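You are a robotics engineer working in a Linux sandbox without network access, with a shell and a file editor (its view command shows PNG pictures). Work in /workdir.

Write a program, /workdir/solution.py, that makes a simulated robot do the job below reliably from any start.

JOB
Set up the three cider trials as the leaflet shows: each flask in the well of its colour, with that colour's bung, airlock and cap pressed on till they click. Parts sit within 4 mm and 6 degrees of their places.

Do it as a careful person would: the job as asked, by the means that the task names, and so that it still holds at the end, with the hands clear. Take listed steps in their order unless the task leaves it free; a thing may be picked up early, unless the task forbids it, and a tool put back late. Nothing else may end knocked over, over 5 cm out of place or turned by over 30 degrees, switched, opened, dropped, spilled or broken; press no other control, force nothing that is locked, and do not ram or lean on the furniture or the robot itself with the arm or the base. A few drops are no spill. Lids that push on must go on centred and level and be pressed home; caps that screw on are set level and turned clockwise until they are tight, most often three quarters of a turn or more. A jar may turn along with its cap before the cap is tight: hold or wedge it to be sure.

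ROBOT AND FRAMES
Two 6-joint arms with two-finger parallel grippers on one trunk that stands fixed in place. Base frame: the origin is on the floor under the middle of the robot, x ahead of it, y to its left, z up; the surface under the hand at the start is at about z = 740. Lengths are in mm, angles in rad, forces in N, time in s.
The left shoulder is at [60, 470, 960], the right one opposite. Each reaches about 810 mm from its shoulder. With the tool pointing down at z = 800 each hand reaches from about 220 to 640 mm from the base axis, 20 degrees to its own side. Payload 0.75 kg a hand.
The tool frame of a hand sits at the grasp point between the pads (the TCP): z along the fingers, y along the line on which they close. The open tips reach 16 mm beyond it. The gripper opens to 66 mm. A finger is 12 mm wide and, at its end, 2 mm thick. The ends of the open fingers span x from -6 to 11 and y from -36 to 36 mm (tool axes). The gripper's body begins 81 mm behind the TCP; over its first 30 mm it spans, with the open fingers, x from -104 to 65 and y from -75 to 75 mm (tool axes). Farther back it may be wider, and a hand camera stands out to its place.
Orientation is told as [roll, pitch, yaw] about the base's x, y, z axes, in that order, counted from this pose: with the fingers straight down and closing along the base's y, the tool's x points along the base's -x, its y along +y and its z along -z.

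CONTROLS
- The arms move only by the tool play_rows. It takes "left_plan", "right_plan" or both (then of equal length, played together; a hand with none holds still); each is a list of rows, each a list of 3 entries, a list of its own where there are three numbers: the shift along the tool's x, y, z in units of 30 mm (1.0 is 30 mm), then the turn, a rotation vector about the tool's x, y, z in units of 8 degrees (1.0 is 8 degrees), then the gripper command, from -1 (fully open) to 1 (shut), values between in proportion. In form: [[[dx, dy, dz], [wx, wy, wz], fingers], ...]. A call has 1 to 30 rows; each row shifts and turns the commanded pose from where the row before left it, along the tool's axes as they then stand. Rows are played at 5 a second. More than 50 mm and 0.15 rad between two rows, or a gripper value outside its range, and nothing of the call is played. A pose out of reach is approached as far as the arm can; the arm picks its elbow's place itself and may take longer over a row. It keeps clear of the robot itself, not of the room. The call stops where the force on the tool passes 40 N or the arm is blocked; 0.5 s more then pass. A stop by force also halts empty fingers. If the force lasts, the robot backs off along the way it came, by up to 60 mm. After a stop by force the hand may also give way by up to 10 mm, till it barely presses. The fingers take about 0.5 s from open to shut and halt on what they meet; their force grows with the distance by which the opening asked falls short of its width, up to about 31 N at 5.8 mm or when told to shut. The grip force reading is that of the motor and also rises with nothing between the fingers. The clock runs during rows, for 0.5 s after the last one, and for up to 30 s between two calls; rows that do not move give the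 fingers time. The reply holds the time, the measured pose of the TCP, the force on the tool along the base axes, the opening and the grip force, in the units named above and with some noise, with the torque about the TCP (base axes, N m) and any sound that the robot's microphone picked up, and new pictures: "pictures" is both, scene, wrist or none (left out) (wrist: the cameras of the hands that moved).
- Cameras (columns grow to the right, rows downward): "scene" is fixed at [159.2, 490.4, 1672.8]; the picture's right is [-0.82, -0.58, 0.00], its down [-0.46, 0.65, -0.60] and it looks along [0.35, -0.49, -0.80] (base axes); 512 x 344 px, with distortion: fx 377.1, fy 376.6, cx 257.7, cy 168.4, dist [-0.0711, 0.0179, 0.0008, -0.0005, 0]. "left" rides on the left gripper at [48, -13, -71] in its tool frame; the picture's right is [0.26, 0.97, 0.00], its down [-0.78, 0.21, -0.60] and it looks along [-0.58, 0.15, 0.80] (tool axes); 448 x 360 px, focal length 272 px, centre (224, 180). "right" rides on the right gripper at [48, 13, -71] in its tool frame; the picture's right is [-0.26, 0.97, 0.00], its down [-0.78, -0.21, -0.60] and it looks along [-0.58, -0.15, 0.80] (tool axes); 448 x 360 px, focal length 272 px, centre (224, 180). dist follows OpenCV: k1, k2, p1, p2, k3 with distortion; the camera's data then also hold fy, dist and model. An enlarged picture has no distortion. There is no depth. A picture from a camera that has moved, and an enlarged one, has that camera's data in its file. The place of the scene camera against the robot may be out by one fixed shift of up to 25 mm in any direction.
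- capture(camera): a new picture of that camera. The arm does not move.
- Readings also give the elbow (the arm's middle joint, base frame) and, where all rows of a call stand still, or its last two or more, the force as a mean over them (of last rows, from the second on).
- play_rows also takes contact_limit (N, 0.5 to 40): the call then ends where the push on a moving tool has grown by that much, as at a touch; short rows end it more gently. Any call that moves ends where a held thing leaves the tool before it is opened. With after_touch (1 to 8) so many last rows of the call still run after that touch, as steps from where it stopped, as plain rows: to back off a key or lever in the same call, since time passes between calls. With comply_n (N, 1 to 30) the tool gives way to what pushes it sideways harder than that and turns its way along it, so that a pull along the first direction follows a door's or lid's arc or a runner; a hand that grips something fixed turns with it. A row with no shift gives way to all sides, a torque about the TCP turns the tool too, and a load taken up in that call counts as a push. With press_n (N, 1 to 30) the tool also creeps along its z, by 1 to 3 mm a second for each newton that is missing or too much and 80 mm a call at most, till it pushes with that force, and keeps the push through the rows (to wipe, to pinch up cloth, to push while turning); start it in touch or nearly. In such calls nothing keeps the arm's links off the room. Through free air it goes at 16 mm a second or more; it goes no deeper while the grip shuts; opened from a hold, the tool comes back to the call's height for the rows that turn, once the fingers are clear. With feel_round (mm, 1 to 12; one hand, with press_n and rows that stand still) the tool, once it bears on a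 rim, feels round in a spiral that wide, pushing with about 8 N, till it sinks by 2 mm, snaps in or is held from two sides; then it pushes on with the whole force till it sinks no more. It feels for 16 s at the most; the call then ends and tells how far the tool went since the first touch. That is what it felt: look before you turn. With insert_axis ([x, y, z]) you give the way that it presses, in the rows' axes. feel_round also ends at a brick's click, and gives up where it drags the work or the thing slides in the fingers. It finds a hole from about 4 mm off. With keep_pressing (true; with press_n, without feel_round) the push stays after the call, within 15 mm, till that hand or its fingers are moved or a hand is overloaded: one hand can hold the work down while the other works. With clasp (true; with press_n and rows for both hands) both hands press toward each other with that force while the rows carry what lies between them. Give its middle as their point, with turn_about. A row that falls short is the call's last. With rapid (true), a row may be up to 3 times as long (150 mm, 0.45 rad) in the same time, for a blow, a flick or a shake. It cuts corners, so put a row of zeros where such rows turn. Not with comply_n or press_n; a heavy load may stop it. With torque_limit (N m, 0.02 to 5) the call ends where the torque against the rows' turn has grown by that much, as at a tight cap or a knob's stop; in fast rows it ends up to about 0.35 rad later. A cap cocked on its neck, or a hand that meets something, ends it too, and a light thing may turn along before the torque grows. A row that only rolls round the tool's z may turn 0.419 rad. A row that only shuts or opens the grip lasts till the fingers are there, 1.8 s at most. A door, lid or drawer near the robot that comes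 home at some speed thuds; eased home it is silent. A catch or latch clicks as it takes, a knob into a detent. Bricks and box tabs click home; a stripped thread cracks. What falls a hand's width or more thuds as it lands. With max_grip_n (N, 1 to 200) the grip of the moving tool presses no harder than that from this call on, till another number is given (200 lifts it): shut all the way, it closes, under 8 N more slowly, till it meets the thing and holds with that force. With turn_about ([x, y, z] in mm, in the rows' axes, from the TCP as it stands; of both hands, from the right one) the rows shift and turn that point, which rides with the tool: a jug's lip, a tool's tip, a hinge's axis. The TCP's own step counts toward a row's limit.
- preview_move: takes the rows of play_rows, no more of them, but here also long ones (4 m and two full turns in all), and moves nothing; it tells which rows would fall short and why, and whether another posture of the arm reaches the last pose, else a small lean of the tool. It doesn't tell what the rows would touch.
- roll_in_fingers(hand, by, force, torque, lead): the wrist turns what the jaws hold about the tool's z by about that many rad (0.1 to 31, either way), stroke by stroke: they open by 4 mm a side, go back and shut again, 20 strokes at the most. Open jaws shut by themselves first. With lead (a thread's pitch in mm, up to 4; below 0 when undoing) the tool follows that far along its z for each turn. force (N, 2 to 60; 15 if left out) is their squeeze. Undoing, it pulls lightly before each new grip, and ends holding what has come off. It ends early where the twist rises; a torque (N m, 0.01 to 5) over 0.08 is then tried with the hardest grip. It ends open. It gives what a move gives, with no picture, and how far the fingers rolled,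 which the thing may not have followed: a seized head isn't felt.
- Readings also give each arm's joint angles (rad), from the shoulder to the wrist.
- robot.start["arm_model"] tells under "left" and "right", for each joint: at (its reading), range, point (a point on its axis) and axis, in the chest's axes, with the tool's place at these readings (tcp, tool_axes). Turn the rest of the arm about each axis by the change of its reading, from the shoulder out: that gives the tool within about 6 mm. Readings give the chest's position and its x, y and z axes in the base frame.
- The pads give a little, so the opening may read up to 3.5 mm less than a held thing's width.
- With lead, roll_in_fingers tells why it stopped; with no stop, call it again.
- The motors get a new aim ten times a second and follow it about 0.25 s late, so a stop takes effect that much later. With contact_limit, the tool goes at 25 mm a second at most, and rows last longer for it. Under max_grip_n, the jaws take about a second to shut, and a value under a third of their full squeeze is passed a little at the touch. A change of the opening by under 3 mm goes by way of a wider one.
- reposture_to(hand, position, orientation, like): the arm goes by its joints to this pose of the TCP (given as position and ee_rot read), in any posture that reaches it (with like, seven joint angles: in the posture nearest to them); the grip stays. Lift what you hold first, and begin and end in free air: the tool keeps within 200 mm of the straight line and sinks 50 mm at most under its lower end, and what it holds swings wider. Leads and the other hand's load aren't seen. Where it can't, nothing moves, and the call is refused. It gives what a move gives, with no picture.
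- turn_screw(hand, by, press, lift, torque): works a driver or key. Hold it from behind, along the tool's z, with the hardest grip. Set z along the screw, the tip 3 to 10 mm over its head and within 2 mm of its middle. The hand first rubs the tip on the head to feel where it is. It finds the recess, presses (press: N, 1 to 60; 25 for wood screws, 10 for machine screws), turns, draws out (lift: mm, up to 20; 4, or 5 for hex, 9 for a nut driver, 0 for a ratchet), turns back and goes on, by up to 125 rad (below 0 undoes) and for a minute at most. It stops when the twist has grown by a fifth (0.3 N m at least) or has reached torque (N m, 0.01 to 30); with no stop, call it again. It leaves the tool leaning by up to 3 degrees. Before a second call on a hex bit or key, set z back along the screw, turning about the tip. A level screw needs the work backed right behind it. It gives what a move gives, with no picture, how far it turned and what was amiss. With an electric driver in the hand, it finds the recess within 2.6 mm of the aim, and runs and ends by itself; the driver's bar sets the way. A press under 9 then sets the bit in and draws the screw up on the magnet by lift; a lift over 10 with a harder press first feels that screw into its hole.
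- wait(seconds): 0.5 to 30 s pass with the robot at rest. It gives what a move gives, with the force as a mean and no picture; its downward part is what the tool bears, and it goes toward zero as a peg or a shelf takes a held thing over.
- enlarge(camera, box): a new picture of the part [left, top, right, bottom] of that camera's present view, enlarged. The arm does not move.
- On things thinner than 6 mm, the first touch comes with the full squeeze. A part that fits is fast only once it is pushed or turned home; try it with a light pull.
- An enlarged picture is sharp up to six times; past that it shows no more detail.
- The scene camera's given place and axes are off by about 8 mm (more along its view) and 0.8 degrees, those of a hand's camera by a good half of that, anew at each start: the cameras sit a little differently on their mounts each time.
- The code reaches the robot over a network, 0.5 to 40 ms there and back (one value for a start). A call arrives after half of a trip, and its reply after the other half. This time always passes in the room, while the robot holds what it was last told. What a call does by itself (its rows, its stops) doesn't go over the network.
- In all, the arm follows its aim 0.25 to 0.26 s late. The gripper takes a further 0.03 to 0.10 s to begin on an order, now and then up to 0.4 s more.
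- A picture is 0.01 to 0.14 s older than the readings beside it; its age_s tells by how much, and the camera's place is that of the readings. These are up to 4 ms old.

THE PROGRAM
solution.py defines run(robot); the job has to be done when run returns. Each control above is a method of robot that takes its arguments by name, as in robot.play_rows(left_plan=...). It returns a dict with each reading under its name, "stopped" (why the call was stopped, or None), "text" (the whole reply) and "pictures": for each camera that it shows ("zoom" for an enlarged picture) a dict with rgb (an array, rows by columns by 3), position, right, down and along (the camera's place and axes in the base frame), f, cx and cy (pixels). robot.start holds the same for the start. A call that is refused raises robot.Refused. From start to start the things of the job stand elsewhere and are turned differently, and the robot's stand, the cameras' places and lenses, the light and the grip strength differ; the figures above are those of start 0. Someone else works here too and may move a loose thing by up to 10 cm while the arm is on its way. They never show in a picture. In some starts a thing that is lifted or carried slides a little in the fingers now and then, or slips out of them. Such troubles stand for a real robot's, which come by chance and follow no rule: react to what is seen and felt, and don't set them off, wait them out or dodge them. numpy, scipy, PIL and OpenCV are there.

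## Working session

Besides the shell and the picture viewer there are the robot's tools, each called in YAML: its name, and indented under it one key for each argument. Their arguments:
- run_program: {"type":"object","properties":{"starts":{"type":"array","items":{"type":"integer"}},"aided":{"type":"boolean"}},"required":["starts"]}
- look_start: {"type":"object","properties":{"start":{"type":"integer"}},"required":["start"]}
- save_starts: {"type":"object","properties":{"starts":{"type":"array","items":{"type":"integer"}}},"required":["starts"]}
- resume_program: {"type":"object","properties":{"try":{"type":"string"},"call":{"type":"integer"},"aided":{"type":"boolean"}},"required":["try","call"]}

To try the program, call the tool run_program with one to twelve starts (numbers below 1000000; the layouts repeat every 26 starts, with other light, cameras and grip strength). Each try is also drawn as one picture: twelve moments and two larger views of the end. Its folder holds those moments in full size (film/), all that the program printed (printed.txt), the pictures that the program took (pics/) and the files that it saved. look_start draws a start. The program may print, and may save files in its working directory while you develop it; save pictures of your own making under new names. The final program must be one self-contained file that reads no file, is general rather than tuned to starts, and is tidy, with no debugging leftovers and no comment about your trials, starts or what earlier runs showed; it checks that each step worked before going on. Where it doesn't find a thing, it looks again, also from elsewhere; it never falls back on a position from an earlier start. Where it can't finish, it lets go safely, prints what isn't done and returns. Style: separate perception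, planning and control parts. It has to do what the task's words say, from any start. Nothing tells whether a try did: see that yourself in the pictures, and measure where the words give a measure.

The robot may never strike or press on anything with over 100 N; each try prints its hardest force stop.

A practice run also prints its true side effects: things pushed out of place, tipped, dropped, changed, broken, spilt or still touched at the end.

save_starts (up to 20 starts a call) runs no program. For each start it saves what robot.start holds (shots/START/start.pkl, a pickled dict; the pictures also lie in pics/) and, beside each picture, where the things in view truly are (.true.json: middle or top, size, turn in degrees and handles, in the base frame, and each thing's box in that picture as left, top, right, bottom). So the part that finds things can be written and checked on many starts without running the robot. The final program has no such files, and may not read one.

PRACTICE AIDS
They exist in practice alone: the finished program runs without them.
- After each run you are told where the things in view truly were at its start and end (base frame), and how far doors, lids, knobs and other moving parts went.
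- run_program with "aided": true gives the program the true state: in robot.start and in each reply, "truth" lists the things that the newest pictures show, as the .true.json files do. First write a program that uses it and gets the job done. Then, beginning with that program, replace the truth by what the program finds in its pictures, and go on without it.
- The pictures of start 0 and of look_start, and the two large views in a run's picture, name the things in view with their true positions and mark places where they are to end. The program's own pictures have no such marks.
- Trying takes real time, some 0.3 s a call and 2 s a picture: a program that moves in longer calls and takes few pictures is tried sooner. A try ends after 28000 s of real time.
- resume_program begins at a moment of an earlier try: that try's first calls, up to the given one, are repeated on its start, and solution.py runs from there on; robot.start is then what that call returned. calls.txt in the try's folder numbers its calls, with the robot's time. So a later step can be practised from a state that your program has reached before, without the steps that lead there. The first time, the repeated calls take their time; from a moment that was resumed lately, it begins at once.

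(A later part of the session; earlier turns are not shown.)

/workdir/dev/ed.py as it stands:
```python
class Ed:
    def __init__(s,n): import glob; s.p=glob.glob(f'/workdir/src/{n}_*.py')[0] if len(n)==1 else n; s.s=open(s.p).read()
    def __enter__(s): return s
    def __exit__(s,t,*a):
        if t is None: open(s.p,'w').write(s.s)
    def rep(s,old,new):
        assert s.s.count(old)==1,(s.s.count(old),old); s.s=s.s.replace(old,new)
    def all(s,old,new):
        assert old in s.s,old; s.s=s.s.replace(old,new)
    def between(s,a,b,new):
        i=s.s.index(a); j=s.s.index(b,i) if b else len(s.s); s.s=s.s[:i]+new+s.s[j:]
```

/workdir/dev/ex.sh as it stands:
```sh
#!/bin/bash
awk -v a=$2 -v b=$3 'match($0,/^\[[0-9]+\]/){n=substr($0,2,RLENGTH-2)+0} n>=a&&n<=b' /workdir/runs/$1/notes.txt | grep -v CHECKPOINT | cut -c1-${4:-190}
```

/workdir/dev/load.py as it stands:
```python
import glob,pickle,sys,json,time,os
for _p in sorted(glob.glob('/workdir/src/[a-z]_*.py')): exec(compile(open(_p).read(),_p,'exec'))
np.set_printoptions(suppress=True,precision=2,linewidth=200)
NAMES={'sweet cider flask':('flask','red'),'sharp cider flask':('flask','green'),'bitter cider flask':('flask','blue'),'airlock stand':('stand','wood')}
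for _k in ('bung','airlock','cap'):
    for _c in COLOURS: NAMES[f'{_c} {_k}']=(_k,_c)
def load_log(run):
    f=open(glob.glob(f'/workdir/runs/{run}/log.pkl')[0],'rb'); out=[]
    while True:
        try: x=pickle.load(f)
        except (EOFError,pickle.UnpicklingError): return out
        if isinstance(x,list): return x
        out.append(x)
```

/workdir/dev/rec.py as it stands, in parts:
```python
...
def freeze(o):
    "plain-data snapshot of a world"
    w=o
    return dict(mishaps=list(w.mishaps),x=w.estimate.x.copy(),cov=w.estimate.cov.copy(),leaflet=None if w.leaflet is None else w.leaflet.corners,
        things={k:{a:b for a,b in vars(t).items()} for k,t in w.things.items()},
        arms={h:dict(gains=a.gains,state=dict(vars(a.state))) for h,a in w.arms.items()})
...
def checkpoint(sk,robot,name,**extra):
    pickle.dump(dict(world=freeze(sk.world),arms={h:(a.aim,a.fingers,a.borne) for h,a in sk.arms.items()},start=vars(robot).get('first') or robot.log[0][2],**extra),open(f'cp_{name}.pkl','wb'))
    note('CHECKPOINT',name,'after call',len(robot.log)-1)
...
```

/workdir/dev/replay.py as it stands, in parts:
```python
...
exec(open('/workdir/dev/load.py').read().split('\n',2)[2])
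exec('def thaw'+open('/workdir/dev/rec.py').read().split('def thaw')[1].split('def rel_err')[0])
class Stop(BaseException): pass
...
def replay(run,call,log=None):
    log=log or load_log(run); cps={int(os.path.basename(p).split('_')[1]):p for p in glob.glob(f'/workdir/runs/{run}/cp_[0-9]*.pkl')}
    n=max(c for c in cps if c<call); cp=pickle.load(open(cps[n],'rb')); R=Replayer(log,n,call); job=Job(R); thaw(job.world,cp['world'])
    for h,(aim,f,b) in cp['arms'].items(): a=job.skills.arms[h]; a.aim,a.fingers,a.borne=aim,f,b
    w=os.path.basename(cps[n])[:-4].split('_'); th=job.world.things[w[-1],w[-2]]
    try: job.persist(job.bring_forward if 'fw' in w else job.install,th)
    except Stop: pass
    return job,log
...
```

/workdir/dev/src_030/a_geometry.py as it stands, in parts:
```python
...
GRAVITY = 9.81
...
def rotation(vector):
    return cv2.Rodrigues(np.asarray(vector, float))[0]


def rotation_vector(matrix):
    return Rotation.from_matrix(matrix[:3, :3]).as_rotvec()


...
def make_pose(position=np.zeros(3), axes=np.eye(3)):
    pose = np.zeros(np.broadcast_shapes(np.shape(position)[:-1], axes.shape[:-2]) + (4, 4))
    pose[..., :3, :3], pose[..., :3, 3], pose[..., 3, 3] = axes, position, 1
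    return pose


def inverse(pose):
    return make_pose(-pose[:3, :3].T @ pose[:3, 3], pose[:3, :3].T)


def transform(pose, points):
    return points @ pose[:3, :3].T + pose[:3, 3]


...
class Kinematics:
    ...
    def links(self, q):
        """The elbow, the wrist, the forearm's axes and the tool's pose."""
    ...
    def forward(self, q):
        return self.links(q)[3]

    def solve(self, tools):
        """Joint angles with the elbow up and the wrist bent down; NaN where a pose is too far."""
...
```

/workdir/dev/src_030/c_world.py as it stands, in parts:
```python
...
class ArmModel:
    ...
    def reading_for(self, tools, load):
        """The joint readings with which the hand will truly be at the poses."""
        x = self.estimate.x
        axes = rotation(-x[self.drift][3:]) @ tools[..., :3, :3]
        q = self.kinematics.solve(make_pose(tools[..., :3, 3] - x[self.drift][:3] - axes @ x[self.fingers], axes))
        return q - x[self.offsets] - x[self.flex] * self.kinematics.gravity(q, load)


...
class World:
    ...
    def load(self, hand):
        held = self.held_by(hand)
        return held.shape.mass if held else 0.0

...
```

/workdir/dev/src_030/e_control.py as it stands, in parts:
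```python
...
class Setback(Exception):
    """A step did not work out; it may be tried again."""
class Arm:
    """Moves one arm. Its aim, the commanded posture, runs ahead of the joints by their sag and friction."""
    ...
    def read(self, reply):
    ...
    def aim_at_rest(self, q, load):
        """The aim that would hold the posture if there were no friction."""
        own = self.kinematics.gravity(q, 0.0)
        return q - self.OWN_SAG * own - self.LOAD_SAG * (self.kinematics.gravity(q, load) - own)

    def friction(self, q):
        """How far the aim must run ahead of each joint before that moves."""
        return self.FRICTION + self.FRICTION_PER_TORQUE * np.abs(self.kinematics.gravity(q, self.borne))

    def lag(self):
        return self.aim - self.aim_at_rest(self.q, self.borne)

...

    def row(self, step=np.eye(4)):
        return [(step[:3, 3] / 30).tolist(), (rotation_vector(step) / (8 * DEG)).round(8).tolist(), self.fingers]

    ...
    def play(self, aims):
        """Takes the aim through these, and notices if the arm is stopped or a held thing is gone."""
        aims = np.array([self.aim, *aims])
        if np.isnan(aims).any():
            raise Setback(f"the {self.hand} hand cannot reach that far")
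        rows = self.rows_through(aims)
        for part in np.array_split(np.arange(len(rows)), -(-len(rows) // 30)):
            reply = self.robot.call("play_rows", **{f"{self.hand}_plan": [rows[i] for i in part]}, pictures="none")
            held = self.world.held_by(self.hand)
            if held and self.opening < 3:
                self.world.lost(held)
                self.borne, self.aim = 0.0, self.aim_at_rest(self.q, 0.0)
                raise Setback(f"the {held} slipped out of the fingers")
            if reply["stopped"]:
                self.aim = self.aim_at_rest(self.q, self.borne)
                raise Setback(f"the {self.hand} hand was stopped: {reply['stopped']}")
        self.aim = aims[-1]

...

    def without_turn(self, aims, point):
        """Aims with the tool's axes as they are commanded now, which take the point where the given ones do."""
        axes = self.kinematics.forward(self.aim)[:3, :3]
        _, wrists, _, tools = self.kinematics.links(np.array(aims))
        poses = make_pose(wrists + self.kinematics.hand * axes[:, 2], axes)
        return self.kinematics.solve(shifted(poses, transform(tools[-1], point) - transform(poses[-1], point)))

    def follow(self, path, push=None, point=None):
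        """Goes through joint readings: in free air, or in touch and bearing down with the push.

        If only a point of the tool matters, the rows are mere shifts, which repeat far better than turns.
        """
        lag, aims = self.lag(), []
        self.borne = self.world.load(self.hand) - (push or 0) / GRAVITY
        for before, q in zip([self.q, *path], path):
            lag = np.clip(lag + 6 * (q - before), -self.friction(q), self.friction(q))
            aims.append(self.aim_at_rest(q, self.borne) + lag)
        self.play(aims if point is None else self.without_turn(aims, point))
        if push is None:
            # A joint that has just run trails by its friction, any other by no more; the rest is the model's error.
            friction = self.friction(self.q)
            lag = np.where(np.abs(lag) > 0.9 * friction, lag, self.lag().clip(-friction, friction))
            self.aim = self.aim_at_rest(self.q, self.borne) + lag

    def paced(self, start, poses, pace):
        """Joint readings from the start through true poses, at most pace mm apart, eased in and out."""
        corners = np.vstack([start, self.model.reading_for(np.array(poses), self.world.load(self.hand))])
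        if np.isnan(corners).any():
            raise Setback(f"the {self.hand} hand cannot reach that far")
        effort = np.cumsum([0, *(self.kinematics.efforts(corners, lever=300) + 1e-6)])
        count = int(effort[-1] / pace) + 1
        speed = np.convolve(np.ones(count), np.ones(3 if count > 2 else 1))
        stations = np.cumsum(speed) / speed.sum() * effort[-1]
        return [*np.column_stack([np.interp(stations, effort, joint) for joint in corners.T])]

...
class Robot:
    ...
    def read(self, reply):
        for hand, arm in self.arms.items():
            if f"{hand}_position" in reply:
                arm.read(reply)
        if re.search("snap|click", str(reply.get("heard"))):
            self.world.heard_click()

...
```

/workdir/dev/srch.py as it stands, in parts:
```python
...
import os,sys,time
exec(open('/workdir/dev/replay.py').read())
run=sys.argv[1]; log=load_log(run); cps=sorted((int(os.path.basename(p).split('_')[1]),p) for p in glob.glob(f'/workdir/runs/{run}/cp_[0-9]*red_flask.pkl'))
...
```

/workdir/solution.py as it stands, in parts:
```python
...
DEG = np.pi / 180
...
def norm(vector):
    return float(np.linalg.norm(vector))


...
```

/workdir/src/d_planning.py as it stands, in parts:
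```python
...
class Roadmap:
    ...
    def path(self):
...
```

```bash
cd /workdir && python - <<'E'
exec(open('/workdir/dev/ed.py').read())
with Ed('/workdir/dev/rec.py') as e:
    e.rep("pickle.dump(dict(world=freeze(sk.world),","pickle.dump(dict(random=sk.planner.random.bit_generator.state,world=freeze(sk.world),")
with Ed('/workdir/dev/replay.py') as e:
    e.rep("    w=os.path.basename(cps[n])","    if 'random' in cp: job.planner.random.bit_generator.state=cp['random']\n    w=os.path.basename(cps[n])")
E
bash dev/ex.sh 030_start209 505 540 230; echo; bash dev/ex.sh 030_start222 445 473 230;  echo; bash dev/ex.sh 030_start223 1316 1332 200
```

```text
[505] slide left off [ 0.66 -0.89 -0.19] [-0.02 -0.57  0.19] F [ 5.1 -1.7 -2.7] push None
put_home blue cap cost 0.91 open 66 z [ 0.42 -0.64 -0.64]
[506] travel right n=1 to [ 329. -500. 1060.] z [ 0.  0. -1.] off [-0.63 -0.26 -0.5 ] [ 0.07 -0.05  0.1 ]
[508] travel left n=3 to [ 485. -102. 1001.] z [ 0.4  -0.64 -0.65] off [-3.27  0.97 -6.26] [ 0.55  0.78 -0.56]
[509] close left blue cap=True  blue cap: est-true [-0.91  1.43 -2.23] tilt est 5.5 true 1 over seat [-2.03  0.41 32.59] true rel [-5.  4. 71.] est rel [-1.52 -0.17 68.55]
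[510] slide left off [ 0.4  -1.31  3.07] [-0.51 -0.3   0.01] F [ 6.2 -6.9  0.4] push None
[511] travel right n=1 to [ 475. -226.  983.] z [ 0.    0.26 -0.97] off [-1.2   0.38 -1.63] [-0.16 -0.04 -0.12]
[512] around right bw+ rf+ bf+ bb+ bc+ ws+
[513] close right blue cap=True | blue bung=True  blue cap: est-true [-2.66  6.29  1.01] tilt est 3.8 true 6 over seat [-2.12  2.74 32.86] true rel [-4.  2. 68.] est rel [-2.47  3.05 68.85]
[514] travel right n=2 to [ 323. -168. 1100.] z [ 0.23  0.13 -0.96] off [ 0.93 -1.04 -0.37] [ 0.06 -0.21  0.43]
[515] around right gw+ rw+ bw- gf+ bf- gb+ bb+
[516] close right blue cap=None | blue bung=True  blue cap: est-true [-2.93  6.4   0.85] tilt est 3.8 true 6 over seat [-2.43  2.92 33.73] true rel [-4.  2. 69.] est rel [-2.79  3.21 69.71]
[517] close right blue cap=None | blue bung=True  blue cap: est-true [-2.93  6.4   0.85] tilt est 3.8 true 6 over seat [-2.43  2.92 33.73] true rel [-4.  2. 69.] est rel [-2.79  3.21 69.71]
[518] slide left off [ 0.58 -0.18 -2.5 ] [-0.04  0.15  0.23] F [-5.   7.2 -2.6] push None
[519] close right blue cap=True | blue bung=True  blue cap: est-true [-3.15  6.2  -0.93] tilt est 1.4 true 2 over seat [ 0.09 -0.08 15.94] true rel [-1. -1. 53.] est rel [ 0.    0.   51.94]
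[520] settle left miss [-0.44  1.7  -0.96] F [-2.4  2.8  0.5] bend 0.59
[521] settle left miss [ 0.38 -0.5  -1.04] F [-1.8  3.4  0. ] bend 0.56
[522] slide left off [ 1.13 -1.38  7.78] F [ 1.1 -0.8  1.6] push 0
[523] slide left off [-0.11  0.44 16.22] F [-4.8  5.2 -1.2] push 0
[524] slide left off [-0.6   0.7  -4.94] [0.57 0.65 0.07] F [-5.7  6.5 -1.7] push 2
[525] relax left F [-1.3  1.1 -0.3]
press blue cap False [-0.11  0.46 10.23]
[526] slide left off [0.76 0.31 2.2 ] [-0.31 -0.45  0.28] F [-6.1  5.4 -1. ] push None
[527] slide left off [-1.55 -1.41  0.05] [-0.21  0.58 -0.06] F [ 4.5 -5.4  0.7] push None
[528] travel right n=1 to [ 470. -261. 1001.] z [ 0.    0.26 -0.96] off [-0.42 -1.33 -0.38] [ 0.21 -0.09 -0.29]
[529] around right bw+ bf+ bb+ bc+
[530] close right blue cap=True | blue bung=True  blue cap: est-true [-3.46  5.79  1.23] tilt est 1.3 true 0 over seat [-3.05 -0.84 28.13] true rel [-4. -1. 63.] est rel [-3.05 -0.79 64.13]
[531] travel right n=1 to [ 321. -169. 1093.] z [ 0.23  0.13 -0.97] off [-0.53 -0.93 -5.57] [-0.   -0.12  0.05]
[532] around right gw+ rw+ bw+ gf+ bf+ gb+ bb+
[533] close right blue cap=None | blue bung=True  blue cap: est-true [-3.5   6.21  1.14] tilt est 1.2 true 0 over seat [-3.22 -1.08 28.04] true rel [-4. -2. 63.] est rel [-3.23 -1.04 64.04]
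[534] close right blue cap=None | blue bung=True  blue cap: est-true [-3.5   6.22  1.13] tilt est 1.2 true 0 over seat [-3.22 -1.08 28.04] true rel [-4. -2. 63.] est rel [-3.23 -1.03 64.04]
[535] slide left off [-0.81 -0.52 -0.29] [ 0.06 -0.08 -0.16] F [-6.5  6.  -2. ] push None
[536] close right blue cap=True | blue bung=True  blue cap: est-true [-4.01  5.18 -1.11] tilt est 5.1 true 1 over seat [-0.34 -1.54 16.82] true rel [-1. -1. 54.] est rel [-0.72 -1.09 52.79]
[536] SETBACK in put_home: the left hand cannot reach that far
[537] slide left off [ 1.57  1.16 -8.65] [1.04 0.38 0.13] F [-1.6  1.5  0.9] push None
=== install blue cap t=824s
set_down blue cap at [ 330. -185.  740.]
[538] travel left n=3 to [ 334. -190.  808.] z [ 0.24 -0.66 -0.71] off [ 4.13 -3.43  7.05] [-0.86 -0.69 -0.45]
[539] close left blue cap=True  blue cap: est-true [-3.75  1.14  0.33] tilt est 9.7 true 5 over seat [-154.97  -83.55 -159.65] true rel [-155.  -81. -124.] est rel [-154.53  -84.96 -123.76]
[540] slide left off [-1.63 -1.3   0.67] [ 0.35 -0.42  0.02] F [0.3 0.8 0.7] push None

[445] travel left n=2 to [ 501.  103. 1007.] z [ 0.13 -0.11 -0.98] off [ 1.33  2.05 -0.06] [ 0.38 -0.22  0.67]
[446] close left red cap=True  red cap: est-true [ 4.12 -6.12 -1.07] tilt est 4.2 true 6 over seat [ 2.44  1.47 41.87] true rel [ 1.  3. 79.] est rel [ 1.78  1.71 77.85]
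[447] slide left off [0.48 1.79 0.72] [-0.01 -0.01 -0.07] F [-5.8  5.2 -2.1] push None
[448] travel right n=1 to [362. -95. 979.] z [ 0.25  0.43 -0.87] off [-0.8  -0.23  0.3 ] [-0.17  0.11 -0.19]
[449] around right gw+ rw+ gf+ rf+ gb+ rb+ bb+ gc+ rc+ ws+
[450] close right red cap=True | red bung=True  red cap: est-true [ 3.98 -5.18  0.47] tilt est 2.4 true 2 over seat [-0.01  2.81 28.44] true rel [-1.  3. 64.] est rel [-0.51  2.82 64.43]
[451] travel right n=1 to [340.  74. 973.] z [ 0.68  0.18 -0.71] off [ 0.95  0.11 -0.92] [-0.06 -0.15  0.13]
[452] around right gf+ rf+ bf+ gb+ rb+ rc+ ws+
[453] close right red cap=True | red bung=True  red cap: est-true [ 3.98 -5.13  0.52] tilt est 2.3 true 2 over seat [-0.19  1.76 28.56] true rel [-1.  2. 64.] est rel [-0.66  1.78 64.55]
[454] slide left off [ 1.53 -2.45  1.13] [-0.11 -0.32 -0.27] F [0.4 0.5 1.3] push None
[455] close right red cap=False | red bung=True  red cap: est-true [ 0.99 -2.56 -8.92] tilt est 0.7 true 2 over seat [ 1.65 -2.46 20.12] true rel [ 4. -5. 65.] est rel [ 1.36 -2.64 56.11]
[456] close right red cap=True | red bung=True  red cap: est-true [ 3.99 -5.55  1.6 ] tilt est 0.7 true 1 over seat [ 3.65 -4.47 25.63] true rel [ 3. -4. 60.] est rel [ 3.36 -4.65 61.63]
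[457] settle left miss [-2.01 -0.27  4.22] F [ 0.6 -0.6 -1. ] bend 0.27
[458] settle left miss [ 1.17 -1.84 -1.16] F [ 7.2 -7.1  2.6] bend 0.27
[459] settle left miss [-0.67 -0.14  1.62] F [ 4.9 -5.8  2.8] bend 0.29
[460] slide left off [-0.41 -0.27  7.65] F [ 3.3 -3.9  6.9] push 0
[461] slide left off [-0.3  -0.28  7.9 ] F [ 3.5 -4.   5.7] push 0
[462] slide left off [-0.16  0.17  5.9 ] [-0.62 -0.79 -0.03] F [ 5.5 -6.   4.6] push 2
[463] relax left F [ 4.2 -3.1  1.9]
press red cap False [ 0.24 -0.24  6.89]
[464] slide left off [-1.33  1.27 -7.2 ] [ 0.31  0.43 -0.01] F [-6.7  4.  -1. ] push None
[465] slide left off [ 2.71 -1.99  4.02] [-0.41 -0.68 -0.12] F [ 0.2 -0.4  1.3] push None
[466] travel right n=1 to [341.  71. 975.] z [ 0.69  0.18 -0.7 ] off [ 0.59 -0.23  1.18] [-0.06 -0.31 -0.2 ]
[467] around right gf+ rf+ bf+ gb+ rb+ rc+ ws+
[468] close right red cap=True | red bung=True  red cap: est-true [ 4.58 -5.05  0.94] tilt est 4.1 true 5 over seat [ 1.46  0.63 24.99] true rel [ 0.  0. 60.] est rel [ 0.84  0.84 60.97]
[469] travel right n=2 to [ 449.  -36. 1010.] z [ 0.13  0.49 -0.86] off [-0.49 -0.28 -2.17] [ 0.31  0.09 -0.14]
[470] around right rf+ gb+ rb+ gc+ rc+
[471] close right red cap=True | red bung=True  red cap: est-true [ 3.5  -5.73  1.31] tilt est 4.2 true 5 over seat [ 0.29  0.88 24.37] true rel [ 0.  1. 59.] est rel [-0.32  1.1  60.34]
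[471] SETBACK in put_home: the left hand cannot reach that far
=== install red cap t=722s
set_down red cap at [300. -46. 740.]
[472] travel right n=1 to [ 332. -498. 1057.] z [-0. -0. -1.] off [ 2.31  2.02 -3.18] [-0.05  0.03  0.48]
[473] travel left n=2 to [301. -48. 794.] z [-0.  0. -1.] off [-0.61  1.47 -0.37] [0.15 0.5  0.44]

[1316] slide left off [ 0.02  0.07 -0.03] [-0.12  0.05 -0.19] F [-4.8  5.5 -1.5] push None
[1317] close right blue cap=True | blue bung=True  blue cap: est-true [3.93 1.47 0.8 ] tilt est 0.3 true 2 over seat [ 0.17 -0.63 18.46] true rel [-1.  0. 54.] est rel [ 0.08 -0.69 54.46]
[1318] settle left miss [ 0.86 -0.15  1.5 ] F [ 2.2 -2.  -0.9] bend 0.15
[1319] slide left off [ 1.42  1.25 -1.37] F [ 6.1 -8.6 -0.4] push 0
[1320] slide left off [1.73 0.25 2.93] F [ 5.6 -7.4  1.7] push 0
[1321] slide left off [1.48 0.84 2.8 ] [-0.16 -0.26  0.19] F [ 4.1 -4.9  2.4] push 2
[1322] slide left off [1.54 0.98 1.73] [-0.29 -0.25  0.26] F [ 3.3 -4.  10. ] push 4
[1323] heard snap stopped None
[1323] slide left off [0.02 2.45 2.1 ] [0.13 0.32 0.38] F [-1.6  2.7  7.9] push 7
[1324] relax left F [ 1.7 -2.2 -0.6]
press blue cap True [-0.29  2.35  0.29]
[1325] open left 66 -> 66.0
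[1325] SETBACK in put_home: the left hand cannot reach that far
=== install blue cap t=2314s
=== install red flask t=2315s
[1326] travel left n=3 to [292. 162. 846.] z [ 0.01 -0.   -1.  ] off [ 0.01 -0.86 -1.38] [-0.13 -0.29  0.37]
[1327] around left gw+ gf+ rf+
[1328] close left red flask=True  red flask: est-true [1.15 1.13 0.65] tilt est 0.1 true 0 over seat [-171.15  -35.01   -8.54]
take red flask left cost 0.22 widths [36 36] sq True q [-0.94  0.37  1.8  -0.17  0.65  0.43] open 66 at [325.  76. 741.] z [ 0.11 -0.32 -0.94]
[1329] open left 66 -> 66.0
[1330] travel left n=2 to [326.  75. 900.] z [ 0.1  -0.31 -0.94] off [-0.26  2.04 -1.56] [ 0.62  0.35 -0.17]
[1331] SETBACK in take: the red flask is not where it was
[1332] slide left off [-0.38 -0.59 -2.07] [-0.02  0.25 -0.02] F [ 0.1 -0.2 -2.1] push None
=== install red flask t=2324s
```

```bash
cd /workdir && cat > dev/nc.py <<'E'
import glob,re,sys,collections,numpy as np
R=[]
for f in sorted(sum((glob.glob(f'/workdir/runs/{p}_*/notes.txt') for p in sys.argv[1:]),[])):
    bend=None; ns=0
    for l in open(f):
        if l.startswith('put_home'): z=l.split('z ')[-1].strip(); cost=l.split('cost ')[1][:4]
        if m:=re.match(r'\[(\d+)\] settle (\w+).*bend (\S+)',l): bend=float(m[3]); call=m[1]; hand=m[2]
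        if m:=re.match(r'press (\w+) (\w+) (\w+) (.*)',l): R.append((f.split('/')[3],call,m[1],m[2],m[3]=='True',bend,hand,z,cost,m[4]))
for lo,hi in ((0,.3),(.3,.4),(.4,.5),(.5,.6),(.6,.8),(.8,1.1),(1.1,3)):
    S=[r for r in R if lo<=r[5]<hi]; print(lo,hi,len(S),'fails',sum(not r[4] for r in S),collections.Counter(r[3] for r in S))
for r in R:
    if not r[4]: print(*r)
E
python dev/nc.py 027 029 030; python - <<'E'
exec(open('/workdir/dev/load.py').read())
log=load_log('030_start209')
for c in (521,522,523,524):
    n,k,r=log[c]; print(c,np.array([x[0]+x[1] for x in k['left_plan']]).sum(0)*[30,30,30,8,8,8],r['left_position'],r['left_ee_rot'],r['left_joint angles'],r['left_elbow'],r['stopped']); print('   ',' / '.join(l for l in r['text'].split('\n') if not l.startswith(('left_','right_','chest','clock')))[:300])
E
```

```text
0 0.3 4 fails 1 Counter({'bung': 2, 'cap': 2})
0.3 0.4 11 fails 0 Counter({'cap': 6, 'bung': 5})
0.4 0.5 23 fails 2 Counter({'bung': 13, 'cap': 10})
0.5 0.6 74 fails 5 Counter({'bung': 35, 'cap': 30, 'airlock': 9})
0.6 0.8 100 fails 6 Counter({'cap': 39, 'bung': 28, 'airlock': 21, 'flask': 12})
0.8 1.1 121 fails 3 Counter({'flask': 68, 'bung': 22, 'airlock': 16, 'cap': 15})
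1.1 3 112 fails 6 Counter({'airlock': 64, 'flask': 30, 'cap': 11, 'bung': 7})
027_start29 326 blue bung False 0.56 left [ 0.27 -0.32 -0.91] 0.83 [-0.62 -0.58 13.56]
027_start31 354 red bung False 0.61 left [ 0.24 -0.24 -0.94] 0.79 [ 1.88 -1.08 18.64]
027_start34 432 blue airlock False 0.97 right [ 0.74  0.45 -0.5 ] 2.40 [ 1.61  0.21 15.05]
027_start36 294 blue bung False 0.48 left [ 0.44 -0.56 -0.71] 1.16 [ 1.04 -1.28 18.31]
027_start39 129 green flask False 0.79 right [ 0.08  0.05 -1.  ] 0.12 [ 0.47  0.79 35.29]
027_start47 330 green airlock False 1.12 left [ 0.51 -0.49 -0.71] 0.78 [0.5  0.18 7.71]
027_start47 450 green cap False 0.45 left [ 0.36 -0.35 -0.87] 0.47 [-0.92 -1.11  9.3 ]
029_start81 395 red airlock False 1.62 left [ 0.46 -0.35 -0.82] 1.14 [ 2.84 -3.76 11.85]
029_start81 492 green cap False 1.14 left [ 0.4  -0.31 -0.86] 0.45 [ 2.6  -2.39 11.43]
029_start81 508 green cap False 1.2 left [ 0.4  -0.31 -0.86] 0.45 [ 1.94 -2.79 11.43]
029_start81 523 green cap False 1.24 left [ 0.4  -0.31 -0.86] 0.45 [ 1.37 -2.39 11.51]
029_start84 122 green flask False 1.03 right [ 0.44  0.37 -0.82] 0.55 [ 0.88 -2.   21.48]
029_start84 270 green bung False 0.52 left [ 0.43 -0.47 -0.77] 1.13 [ 4.05 -0.74 16.98]
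029_start86 330 green airlock False 1.43 left [ 0.61 -0.35 -0.71] 0.99 [ 3.37 -4.36 15.23]
030_start208 235 blue flask False 0.77 right [ 0.14  0.1  -0.98] 0.15 [ 2.55  1.86 53.61]
030_start209 430 green cap False 0.63 left [ 0.28 -0.32 -0.91] 0.32 [-0.58 -2.42 10.74]
030_start209 521 blue cap False 0.56 left [ 0.42 -0.64 -0.64] 0.91 [-0.11  0.46 10.23]
030_start218 288 blue bung False 0.52 left [ 0.44 -0.55 -0.71] 1.21 [ 1.52 -0.03 22.03]
030_start222 459 red cap False 0.29 left [ 0.13 -0.12 -0.98] 0.19 [ 0.24 -0.24  6.89]
030_start227 261 blue bung False 0.72 right [ 0.07  0.05 -1.  ] 0.50 [ 2.76  3.41 18.31]
030_start229 87 green flask False 0.89 left [ 0.33 -0.38 -0.87] 0.78 [-2.06 -0.56 29.34]
030_start229 392 red airlock False 0.58 right [ 0.47  0.61 -0.64] 0.72 [-1.07 -0.74 11.11]
030_start229 480 green cap False 0.78 left [ 0.36 -0.35 -0.87] 0.46 [ 3.29  0.54 11.87]
521 [-1.77 -0.84  0.75  0.    0.    0.  ] [493.7, -109.6, 990.3] [-0.127, -0.936, -0.859] [0.902, 0.841, 0.0, 0.754, 0.159, 0.614, -0.105] [219.7, 262.0, 1112.9] None
    left joints allow a turn about the tool's z of: [2.967, -3.142]
522 [1.87 0.24 0.67 0.   0.   0.  ] [494.4, -110.3, 990.1] [-0.127, -0.942, -0.857] [0.904, 0.843, 0.0, 0.756, 0.159, 0.604, -0.105] [219.7, 262.0, 1112.9] None
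    left joints allow a turn about the tool's z of: [2.967, -3.142]
523 [-12.83  -1.09  -9.8    0.     0.     0.  ] [492.9, -108.9, 998.4] [-0.128, -0.928, -0.859] [0.904, 0.84, 0.0, 0.728, 0.152, 0.649, -0.094] [223.0, 264.7, 1119.0] None
    left joints allow a turn about the tool's z of: [2.967, -3.142]
524 [12.75  0.37  9.98 -0.09  1.79  0.18] [492.5, -109.2, 986.3] [-0.124, -0.902, -0.862] [0.904, 0.86, 0.0, 0.714, 0.147, 0.667, -0.091] [224.9, 260.9, 1112.1] None
    left joints allow a turn about the tool's z of: [2.967, -3.142]
```

```bash
cd /workdir && cat > dev/t4.py <<'E'
import os; os.environ['SRC']='dev/src_030'
exec(open('/workdir/dev/replay.py').read())
np.set_printoptions(suppress=True,precision=1,linewidth=200)
run,a,b=sys.argv[1],int(sys.argv[2]),int(sys.argv[3])
old=Arm.follow; oplay=Arm.play
def f(s,path,push=None,point=None):
    i=s.robot.robot.i+1
    if i>=a:
        q0=s.q; print(i,'push',push,'lag',s.lag()*1e3,'fric',s.friction(s.q)*1e3); print('    dq',(path[-1]-s.q)*1e3,len(path)); a0=s.aim
        def p(s,aims): print('    daim',(aims[-1]-a0)*1e3); return oplay(s,aims)
        Arm.play=p
    try: old(s,path,push,point)
    finally: Arm.play=oplay
    if i>=a: print('    got',(s.q-q0)*1e3)
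Arm.follow=f
replay(run,b)
E
python dev/t4.py 030_start209 518 526
```

```text
518 push None lag [ -2.9 -11.6   4.4  -7.7  -3.1   8.4] fric [ 4.5 15.1  6.1  1.3  1.5  4. ]
    dq [   2.2   76.1 -129.    10.   121.   -21.9] 2
    daim [   9.6  102.4 -139.4   18.8  125.8  -34.3]
    got [   2.4   75.3 -120.5   11.8  112.2  -26.6]
520 push None lag [ 4.5 15.5 -6.1  1.3  1.5 -4. ] fric [ 4.5 15.5  6.1  1.3  1.5  4. ]
    dq [-0.  -0.3  7.1 -1.1 -6.8  1.2] 5
    daim [-11.5  -8.3  39.2   8.9 -32.3 -10.9]
    got [ -1.3  -8.9  24.7  11.  -14.3 -14. ]
521 push None lag [-4.5 15.5  6.1  1.3 -1.5 -4. ] fric [ 4.5 15.4  6.1  1.3  1.5  4. ]
    dq [ -1.2   9.4 -20.9   3.   11.2  -4. ] 5
    daim [ -1.5   9.4 -21.1   4.9  11.3  -6. ]
    got [ -1.1  13.1 -24.5   2.4  11.2  -3.7]
522 push 0 lag [-4.5 15.5  6.1  1.3 -1.5 -4. ] fric [ 4.5 15.5  6.1  1.3  1.5  4. ]
    dq [  0.   -1.4  29.3  -4.1 -27.9   4.9] 1
    daim [ 0.2 -3.  12.  -2.4 -8.9  2.9]
    got [-0.4  1.7  0.7  1.8 -8.6 -1.9]
523 push 0 lag [-3.9 10.8 17.4 -2.9 -1.7  0.8] fric [ 4.5 15.5  6.1  1.3  1.5  4. ]
    dq [ -0.1  -8.   41.7  -4.9 -33.7   5.8] 1
    daim [  0.4  -3.6 -47.2  10.6  50.2 -13. ]
    got [  0.5  -2.9 -29.5   4.2  46.4  -6.7]
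524 push 2 lag [-4.  10.1 -0.3  3.5  2.1 -5.5] fric [ 4.5 15.5  6.1  1.3  1.5  4. ]
    dq [ -1.4  17.9 -15.2   7.2  12.6  -4.1] 1
    daim [ -1.9  27.6 -14.8   7.2  18.   -2.6]
    got [ -1.2  20.5 -12.    6.5  17.2  -6.6]
526 push None lag [-0.5  0.2  5.1  0.1 -3.6 -2.5] fric [ 4.5 15.4  6.   1.3  1.5  4. ]
    dq [  0.    2.  -56.4   5.1  54.2  -7.1] 2
    daim [  0.   13.8 -67.8   6.2  59.   -8.5]
```

```bash
cd /workdir && python dev/t4.py 030_start218 289 292; python dev/t4.py 030_start227 262 265;  python dev/t4.py 030_start229 481 484; bash dev/ex.sh 030_start208 226 243 200 | grep -v around
```

```text
289 push 0 lag [-4.5 15.9  6.   1.3 -1.5 -4. ] fric [ 4.5 15.9  6.   1.3  1.5  4. ]
    dq [  1.    8.5  10.5  -0.4 -19.    0.6] 1
    daim [  8.1   8.4  10.6  -9.4 -19.1  12.7]
    got [ -0.4   5.9   1.3  -5.1 -21.5   0.8]
290 push 0 lag [ 4.  18.5 15.3 -2.9  1.   7.9] fric [ 4.5 15.9  6.   1.3  1.5  4. ]
    dq [  3.1  -9.9  46.   -2.4 -36.2   3.5] 1
    daim [  4.1   4.5 -79.9  -5.7  75.4   7.6]
    got [  4.2   6.1 -65.   -7.4  70.9  10. ]
291 push 2 lag [ 3.9 17.   0.4 -1.   5.5  5.5] fric [ 4.5 16.   6.   1.3  1.5  4. ]
    dq [ 0.6  7.2  4.2 -6.7  6.6  1.6] 1
    daim [ 1.3 10.6 14.6 -7.   8.1  0.1]
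    got [ 0.6 10.   0.3 -4.5 10.3 -1.3]
262 push 0 lag [ 4.5 14.3  5.7 -1.3 -1.5  4. ] fric [ 4.5 14.3  5.7  1.3  1.5  4. ]
    dq [  0.2   8.   12.2  -0.  -20.1   0.2] 1
    daim [  0.1   8.   12.1   0.3 -20.   -1.4]
    got [ -0.    6.7  -2.7   0.3 -18.2   0.6]
263 push 0 lag [ 4.7 15.7 20.5 -1.3 -3.3  2. ] fric [ 4.5 14.3  5.8  1.3  1.5  4. ]
    dq [  0.2 -12.8  50.3   0.  -37.5   0. ] 1
    daim [ -0.2   5.7 -55.   -0.6  49.1   3.6]
    got [  0.9   0.4 -28.9  -0.7  38.3   3.9]
264 push 2 lag [ 3.5 20.9 -5.6 -1.2  7.5  1.7] fric [ 4.5 14.3  5.8  1.3  1.5  4. ]
    dq [-1.4 14.8 -1.5  2.3  5.  -1.5] 1
    daim [-9.4 11.7  2.6  3.  -0.3 -7.2]
    got [ 0.   4.1  2.8  3.2 -8.8 -1.1]
481 push 0 lag [ 4.5 14.2  5.9 -1.3 -1.5  4. ] fric [ 4.5 14.2  5.9  1.3  1.5  4. ]
    dq [  0.7   2.5  22.3   0.5 -24.8  -0.7] 1
    daim [  1.5   2.5  22.2  -0.3 -24.8   0.6]
    got [ -0.2   1.7  11.3   2.  -25.   -1.7]
482 push 0 lag [ 6.2 15.1 16.8 -3.6 -1.3  6.4] fric [ 4.5 14.2  5.9  1.3  1.5  4. ]
    dq [  0.7  -7.5  40.    0.9 -32.5  -1.4] 1
    daim [  0.1  -5.  -42.2  -1.6  47.2   2.6]
    got [  1.4  -1.3 -23.9  -3.2  47.1   5.5]
483 push 2 lag [ 4.9 11.3 -1.5 -1.9 -1.3  3.5] fric [ 4.5 14.2  5.9  1.3  1.5  4. ]
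    dq [ -6.2   0.8  29.4  23.5 -39.6 -12. ] 1
    daim [-15.6   7.7  41.2  25.8 -35.5 -19.4]
    got [ -2.4   3.8  18.2  27.5 -36.1 -15.9]
[226] travel left n=1 to [408. -62. 983.] z [ 0.35 -0.35 -0.87] off [0.84 2.42 0.58] [0.22 0.13 0.3 ]
[228] close left blue flask=False | blue well=False  blue flask: est-true [-2.01  4.03  0.13] tilt est 1.0 true 0 over seat [ 2.2   0.68 37.22]
[229] close left blue flask=True | blue well=False  blue flask: est-true [-3.67  3.46 -3.88] tilt est 1.0 true 0 over seat [ 0.46  0.05 33.2 ]
[230] slide right off [-0.82 -1.17 -1.82] [-0.2   0.44 -0.14] F [-6.8 -3.7 -5.2] push None
[231] close left blue flask=True | blue well=True  blue flask: est-true [-2.22  3.64 -0.73] tilt est 0.2 true 1 over seat [ 0.8  -1.46 32.31]
[232] settle right miss [0.5  2.7  0.79] F [-0.3  1.  -3.4] bend 0.78
[233] settle right miss [-1.95 -1.67  0.63] F [-0.5 -0.3 -3.7] bend 0.81
[234] settle right miss [-2.57 -2.15 -4.03] F [-3.1 -2.3 -5.3] bend 0.81
[235] settle right miss [-0.43  0.46  0.14] F [-3.4 -3.3 -4.1] bend 0.77
[236] slide right off [2.71 2.49 4.64] F [ 0.3  0.1 -4.3] push 0
[237] slide right off [ 4.67  3.08 21.52] F [-6.9 -3.9 -6.8] push 0
[238] slide right off [ 4.39  2.23 18.3 ] F [-4.9 -4.3 -6.1] push 0
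[239] slide right off [ 2.45  1.04 13.23] F [-4.7 -2.9 -6.6] push 0
[240] relax right F [ 2.9  2.2 -5. ]
[241] close left blue flask=True | blue well=True  blue flask: est-true [-2.69  4.04 -0.43] tilt est 0.9 true 2 over seat [ 2.55  1.86 53.61]
press blue flask False [ 2.55  1.86 53.61]
[242] slide right off [2.81 1.98 5.41] [ 0.34 -0.6   0.01] F [ 0.6  0.8 -3.2] push None
[243] slide right off [ 1.   -0.63 -0.27] [ 0.05 -0.4  -0.19] F [ 6.3  4.2 -5.4] push None
```

```bash
cd /workdir && python - <<'E'
exec(open('/workdir/dev/ed.py').read())
with Ed('e') as e:
    e.between('''    def without_turn(self, aims, point):''','''        if push is None:
''','''    def aims_for(self, path):
        """The aims that take the joints through the readings, and by how much the joints then trail."""
        lag, aims, path = self.lag(), [], np.array(path)
        for step, friction, aim in zip(np.diff([self.q, *path], axis=0), self.friction(path),
                                       self.aim_at_rest(path, self.borne)):
            lag = np.clip(lag + 6 * step, -friction, friction)
            aims.append(aim + lag)
        return np.array(aims), lag

    def aims_without_turn(self, path, point):
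        """Like aims_for, but only a point of the tool keeps to the path, and the commanded axes stay as they are.

        As the joints' lags change, the tool will then truly turn a little; the path is bent to allow for that.
        """
        axes, tools = self.kinematics.forward(self.aim)[:3, :3], self.kinematics.forward(np.array(path))
        turn, points = np.zeros(3), tools[:, :3, :3] @ point + tools[:, :3, 3]
        for _ in range(40):
            turned = rotation(turn) @ tools[:, :3, :3]
            aims, lag = self.aims_for(self.kinematics.solve(make_pose(points - turned @ point, turned)))
            _, wrists, _, aimed = self.kinematics.links(self.within_reach(aims))
            turn += 0.1 * rotation_vector(axes @ aimed[-1, :3, :3].T)
        return self.kinematics.solve(make_pose(wrists + self.kinematics.hand * axes[:, 2], axes)), lag

    def follow(self, path, push=None, point=None):
        """Goes through joint readings: in free air, or in touch and bearing down with the push.

        If only a point of the tool matters, the rows are mere shifts, which repeat far better than turns.
        """
        lag = self.lag()
        self.borne = self.world.load(self.hand) - (push or 0) / GRAVITY
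        aims, lag = self.aims_for(path, lag) if point is None else self.aims_without_turn(path, lag, point)
        self.play(aims)
''')
    e.rep('''    def aims_for(self, path):
        """The aims that take the joints through the readings, and by how much the joints then trail."""
        lag, aims, path = self.lag(), [], np.array(path)
''','''    def aims_for(self, path, lag):
        """The aims that take the joints through the readings, and the lag that they have come to at the end."""
        aims, path = [], np.array(path)
''')
    e.rep('def aims_without_turn(self, path, point):','def aims_without_turn(self, path, lag, point):')
    e.rep('''            aims, lag = self.aims_for(self.kinematics.solve(make_pose(points - turned @ point, turned)))
''','''            aims, last_lag = self.aims_for(self.kinematics.solve(make_pose(points - turned @ point, turned)), lag)
''')
    e.rep('axes[:, 2], axes)), lag','axes[:, 2], axes)), last_lag')
    e.rep('''    def row(self, step''','''    def within_reach(self, postures):
        if np.isnan(postures).any():
            raise Setback(f"the {self.hand} hand cannot reach that far")
        return postures

    def row(self, step''')
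    e.rep('''        aims = np.array([self.aim, *aims])
        if np.isnan(aims).any():
            raise Setback(f"the {self.hand} hand cannot reach that far")
''','''        aims = self.within_reach(np.array([self.aim, *aims]))
''')
    e.rep('''        corners = np.vstack([start, self.model.reading_for(np.array(poses), self.world.load(self.hand))])
        if np.isnan(corners).any():
            raise Setback(f"the {self.hand} hand cannot reach that far")
''','''        readings = self.model.reading_for(np.array(poses), self.world.load(self.hand))
        corners = np.vstack([start, self.within_reach(readings)])
''')
E
cat > dev/t5.py <<'E'
# old against new aims for the turn-free moves of a run
import os,time; os.environ['SRC']='dev/src_030'
exec(open('/workdir/dev/replay.py').read())
np.set_printoptions(suppress=True,precision=1,linewidth=200)
import textwrap
new=open('/workdir/src/e_control.py').read()
for name in ('within_reach','aims_for','aims_without_turn'):
    exec(textwrap.dedent('    def '+name+new.split('    def '+name)[1].split('\n    def ')[0].split('\n    # --')[0])); setattr(Arm,name,globals()[name])
old=Arm.follow; oplay=Arm.play
def f(s,path,push=None,point=None):
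    i=s.robot.robot.i+1; on=point is not None and i>=a
    if on:
        q0=s.q; a0=s.aim; lag=s.lag(); b=s.borne; s.borne=s.world.load(s.hand)-(push or 0)/GRAVITY; t=time.time(); A,L=s.aims_without_turn(path,lag,point); t=time.time()-t
        res=rotation_vector(s.kinematics.forward(a0)@inverse(s.kinematics.forward(A[-1])))
        qe=A[-1]-L-(s.aim_at_rest(path[-1],s.borne)-path[-1]); miss=transform(s.kinematics.forward(qe),point)-transform(s.kinematics.forward(path[-1]),point); s.borne=b
        print(i,'dq',(path[-1]-q0)*1e3,'new daim',(A[-1]-a0)*1e3,'lag',L*1e3,'model miss',miss,f'{t:.2f}s')
        def p(s,aims): print('       old daim',(aims[-1]-a0)*1e3,end=' '); return oplay(s,aims)
        Arm.play=p
    try: old(s,path,push,point)
    finally: Arm.play=oplay
    if on: print('got',(s.q-q0)*1e3)
Arm.follow=f
for run,a,b in (('030_start209',520,524),('030_start218',287,291),('030_start227',261,264),('030_start208',232,240)):
    replay(run,b); print()
E
python dev/t5.py
```

```text
520 dq [-0.  -0.3  7.1 -1.1 -6.8  1.2] new daim [-11.4  -8.2  38.9   8.8 -32.2 -10.8] lag [-4.5 15.4  6.1  1.3 -1.5 -4. ] model miss [ 0.1  0.  -0. ] 0.02s
       old daim [-11.5  -8.3  39.2   8.9 -32.3 -10.9] got [ -1.3  -8.9  24.7  11.  -14.3 -14. ]
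521 dq [ -1.2   9.4 -20.9   3.   11.2  -4. ] new daim [ -1.5   9.4 -21.1   4.9  11.3  -5.9] lag [-4.5 15.5  6.1  1.3 -1.5 -4. ] model miss [ 0.  0. -0.] 0.04s
       old daim [ -1.5   9.4 -21.1   4.9  11.3  -6. ] got [ -1.1  13.1 -24.5   2.4  11.2  -3.7]
522 dq [  0.   -1.4  29.3  -4.1 -27.9   4.9] new daim [ 11.4  -0.   26.4 -23.1 -24.1  28.2] lag [ 4.5 15.4  6.  -1.3 -1.5  4. ] model miss [-0.2 -0.1  0. ] 0.03s
       old daim [ 0.2 -3.  12.  -2.4 -8.9  2.9] got [-0.4  1.7  0.7  1.8 -8.6 -1.9]
523 dq [ -0.1  -8.   41.7  -4.9 -33.7   5.8] new daim [ 11.7   2.1   9.8 -19.9  -9.8  24.3] lag [ 4.5 12.6  6.  -1.3 -1.5  4. ] model miss [-0.1 -0.1  0.1] 0.03s
       old daim [  0.4  -3.6 -47.2  10.6  50.2 -13. ] got [  0.5  -2.9 -29.5   4.2  46.4  -6.7]

287 dq [ -0.7  -0.8  22.6   1.2 -21.8  -1.7] new daim [ -11.6   -2.4  103.3   15.8 -100.7  -21. ] lag [-4.5 15.9  6.   1.3 -1.5 -4. ] model miss [ 0.1 -0.  -0.1] 0.03s
       old daim [ -11.6   -2.9  104.2   15.9 -101.1  -21. ] got [ -1.4 -23.1  94.3   8.9 -90.9  -5.8]
288 dq [ -0.6  -0.  -19.1  -0.   19.1  -0. ] new daim [ -0.7  -0.  -19.4   0.3  19.4  -0.4] lag [-4.5 15.9  6.   1.3 -1.5 -4. ] model miss [0. 0. 0.] 0.03s
       old daim [ -0.7  -0.  -19.4   0.3  19.4  -0.4] got [ -1.7  -1.1 -18.    1.3  21.1  -2. ]
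289 dq [  1.    8.5  10.5  -0.4 -19.    0.6] new daim [ 12.    8.4  10.6 -14.1 -19.2  19.1] lag [ 4.5 15.9  6.  -1.3 -1.5  4. ] model miss [-0. -0. -0.] 0.03s
       old daim [  8.1   8.4  10.6  -9.4 -19.1  12.7] got [ -0.4   5.9   1.3  -5.1 -21.5   0.8]
290 dq [  3.1  -9.9  46.   -2.4 -36.2   3.5] new daim [ 4.1  1.   3.8 -5.  -4.8  6.7] lag [ 4.5 15.9  6.  -1.3 -1.5  4. ] model miss [-0.   0.   0.1] 0.03s
       old daim [  4.1   4.5 -79.9  -5.7  75.4   7.6] got [  4.2   6.1 -65.   -7.4  70.9  10. ]

261 dq [  1.7   4.6 -16.4  -0.2  11.7   1.7] new daim [  1.6   4.5 -16.1  -0.4  11.5   2.5] lag [ 4.5 14.3  5.7 -0.7 -1.5  4. ] model miss [ 0.  0. -0.] 0.03s
       old daim [  1.3   4.5 -16.1  -0.3  11.5   2.2] got [  1.5   9.1 -19.7  -0.3  17.6   0.9]
262 dq [  0.2   8.   12.2  -0.  -20.1   0.2] new daim [  0.2   8.   12.1   0.3 -20.   -1.3] lag [ 4.5 14.3  5.7 -1.1 -1.5  2.9] model miss [-0.  0.  0.] 0.03s
       old daim [  0.1   8.   12.1   0.3 -20.   -1.4] got [ -0.    6.7  -2.7   0.3 -18.2   0.6]
263 dq [  0.2 -12.8  50.3   0.  -37.5   0. ] new daim [-0.2  1.3  6.6  0.1 -7.9 -0.8] lag [ 4.5 14.3  5.7 -1.2 -1.5  1.3] model miss [-0.  -0.   0.1] 0.03s
       old daim [ -0.2   5.7 -55.   -0.6  49.1   3.6] got [  0.9   0.4 -28.9  -0.7  38.3   3.9]

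232 dq [  3.    4.3  11.6  -0.5 -15.9   3. ] new daim [ 11.8 -10.1  53.   -3.1 -42.5  13.8] lag [ 4.5 18.7  6.9 -1.3 -1.5  4. ] model miss [ 0.1  0.1 -0.1] 0.03s
       old daim [ 11.8 -10.7  54.1  -3.1 -43.   13.8] got [  6.   -7.3  31.6  -0.1 -38.1   5.3]
233 dq [-3.7 -8.  17.3  0.7 -9.3 -3.9] new daim [-3.7 -8.3 17.9  0.7 -9.8 -3.5] lag [ 4.5 18.7  6.9 -1.3 -1.5  4. ] model miss [ 0.  0. -0.] 0.03s
       old daim [-3.7 -8.3 17.9  0.7 -9.8 -3.5] got [ -4.3 -17.2  31.6   0.5 -12.5  -4.1]
234 dq [  0.6  11.9 -19.6  -0.2   7.7   0.7] new daim [  0.6  12.  -20.2  -0.    8.2   0.3] lag [ 4.5 18.7  6.9 -1.3 -1.5  4. ] model miss [-0.  0.  0.] 0.03s
       old daim [  0.6  12.  -20.2  -0.    8.2   0.3] got [-1.1  9.9 -3.1  1.8  0.3 -1.8]
235 dq [  0.8  12.1 -35.8  -0.3  23.7   1.1] new daim [  0.6  12.3 -36.6   0.1  24.3  -0.2] lag [ 4.5 18.8  6.9 -1.3 -1.5  4. ] model miss [-0.  0.  0.] 0.03s
       old daim [  0.6  12.3 -36.6   0.1  24.3  -0.2] got [  2.2  16.  -43.8  -1.4  30.9   1.8]
236 dq [ -1.1   6.4  15.3   0.2 -21.6  -1.4] new daim [ -7.9   5.9  16.1   1.5 -22.3  -7.6] lag [-2.3 18.8  6.8 -0.1 -1.5 -2.5] model miss [ 0.  0. -0.] 0.03s
       old daim [ -7.9   5.9  16.2   1.5 -22.3  -7.5] got [  0.1   2.3   8.2  -0.4 -22.6   1. ]
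237 dq [ -1.1 -10.1  45.5   0.3 -35.5  -1.6] new daim [-1.8  2.5  6.6  0.3 -9.2 -1.6] lag [-4.5 18.8  6.8  0.8 -1.5 -4. ] model miss [-0.1 -0.1  0.1] 0.03s
       old daim [  -1.5   23.2 -105.     1.1   81.8   -4.2] got [ -2.4  23.  -89.5   2.2  80.5  -5.3]
238 dq [ -0.1 -23.2  69.5   0.2 -46.3  -0.7] new daim [  0.5 -22.7  39.2  -0.2 -16.5   1. ] lag [-2.3  3.4  6.8 -0.8 -1.5 -2.6] model miss [-0.  -0.   0.1] 0.03s
       old daim [  0.   -7.6 -31.6   0.3  39.3  -1.2] got [ -1.1   0.7 -36.3   0.1  40.5  -2.2]
239 dq [  0.9 -22.2  67.5  -0.  -45.4   0.3] new daim [  7.4 -17.6  33.2  -1.7 -15.4   8. ] lag [ 4.5 -0.5  6.9 -1.3 -1.5  4. ] model miss [-0.  -0.1  0.1] 0.03s
       old daim [  7.   -3.5 -28.   -1.3  31.8   6.2] got [  0.3   2.  -21.9  -0.5  28.9  -0.5]
```

```bash
cd /workdir && python - <<'E'
exec(open('/workdir/dev/ed.py').read())
with Ed('e') as e:
    e.rep('''        As the joints' lags change, the tool will then truly turn a little; the path is bent to allow for that.
''','''        As the joints' lags change, the tool will then truly turn, and the path is bent to allow for that.
        If it would turn by much, the plain aims are the better ones.
''')
    e.rep('''        return self.kinematics.solve(make_pose(wrists + self.kinematics.hand * axes[:, 2], axes)), last_lag
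''','''        if norm(turn) > 1.5 * DEG:
            return self.aims_for(path, lag)
        return self.kinematics.solve(make_pose(wrists + self.kinematics.hand * axes[:, 2], axes)), last_lag
''')
E
sed -n '/moves by the joints/,/def paced/p' src/e_control.py; rm -rf dev/src_031; cp -r src dev/src_031; python dev/build.py rec full && python -c "import ast;ast.parse(open('/workdir/solution.py').read())"
```

```text
    # ---- moves by the joints

    def aims_for(self, path, lag):
        """The aims that take the joints through the readings, and the lag that they have come to at the end."""
        aims, path = [], np.array(path)
        for step, friction, aim in zip(np.diff([self.q, *path], axis=0), self.friction(path),
                                       self.aim_at_rest(path, self.borne)):
            lag = np.clip(lag + 6 * step, -friction, friction)
            aims.append(aim + lag)
        return np.array(aims), lag

    def aims_without_turn(self, path, lag, point):
        """Like aims_for, but only a point of the tool keeps to the path, and the commanded axes stay as they are.

        As the joints' lags change, the tool will then truly turn, and the path is bent to allow for that.
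        If it would turn by much, the plain aims are the better ones.
        """
        axes, tools = self.kinematics.forward(self.aim)[:3, :3], self.kinematics.forward(np.array(path))
        turn, points = np.zeros(3), tools[:, :3, :3] @ point + tools[:, :3, 3]
        for _ in range(40):
            turned = rotation(turn) @ tools[:, :3, :3]
            aims, last_lag = self.aims_for(self.kinematics.solve(make_pose(points - turned @ point, turned)), lag)
            _, wrists, _, aimed = self.kinematics.links(self.within_reach(aims))
            turn += 0.1 * rotation_vector(axes @ aimed[-1, :3, :3].T)
        if norm(turn) > 1.5 * DEG:
            return self.aims_for(path, lag)
        return self.kinematics.solve(make_pose(wrists + self.kinematics.hand * axes[:, 2], axes)), last_lag

    def follow(self, path, push=None, point=None):
        """Goes through joint readings: in free air, or in touch and bearing down with the push.

        If only a point of the tool matters, the rows are mere shifts, which repeat far better than turns.
        """
        lag = self.lag()
        self.borne = self.world.load(self.hand) - (push or 0) / GRAVITY
        aims, lag = self.aims_for(path, lag) if point is None else self.aims_without_turn(path, lag, point)
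        self.play(aims)
        if push is None:
            # A joint that has just run trails by its friction, any other by no more; the rest is the model's error.
            friction = self.friction(self.q)
            lag = np.where(np.abs(lag) > 0.9 * friction, lag, self.lag().clip(-friction, friction))
            self.aim = self.aim_at_rest(self.q, self.borne) + lag

    def paced(self, start, poses, pace):
```

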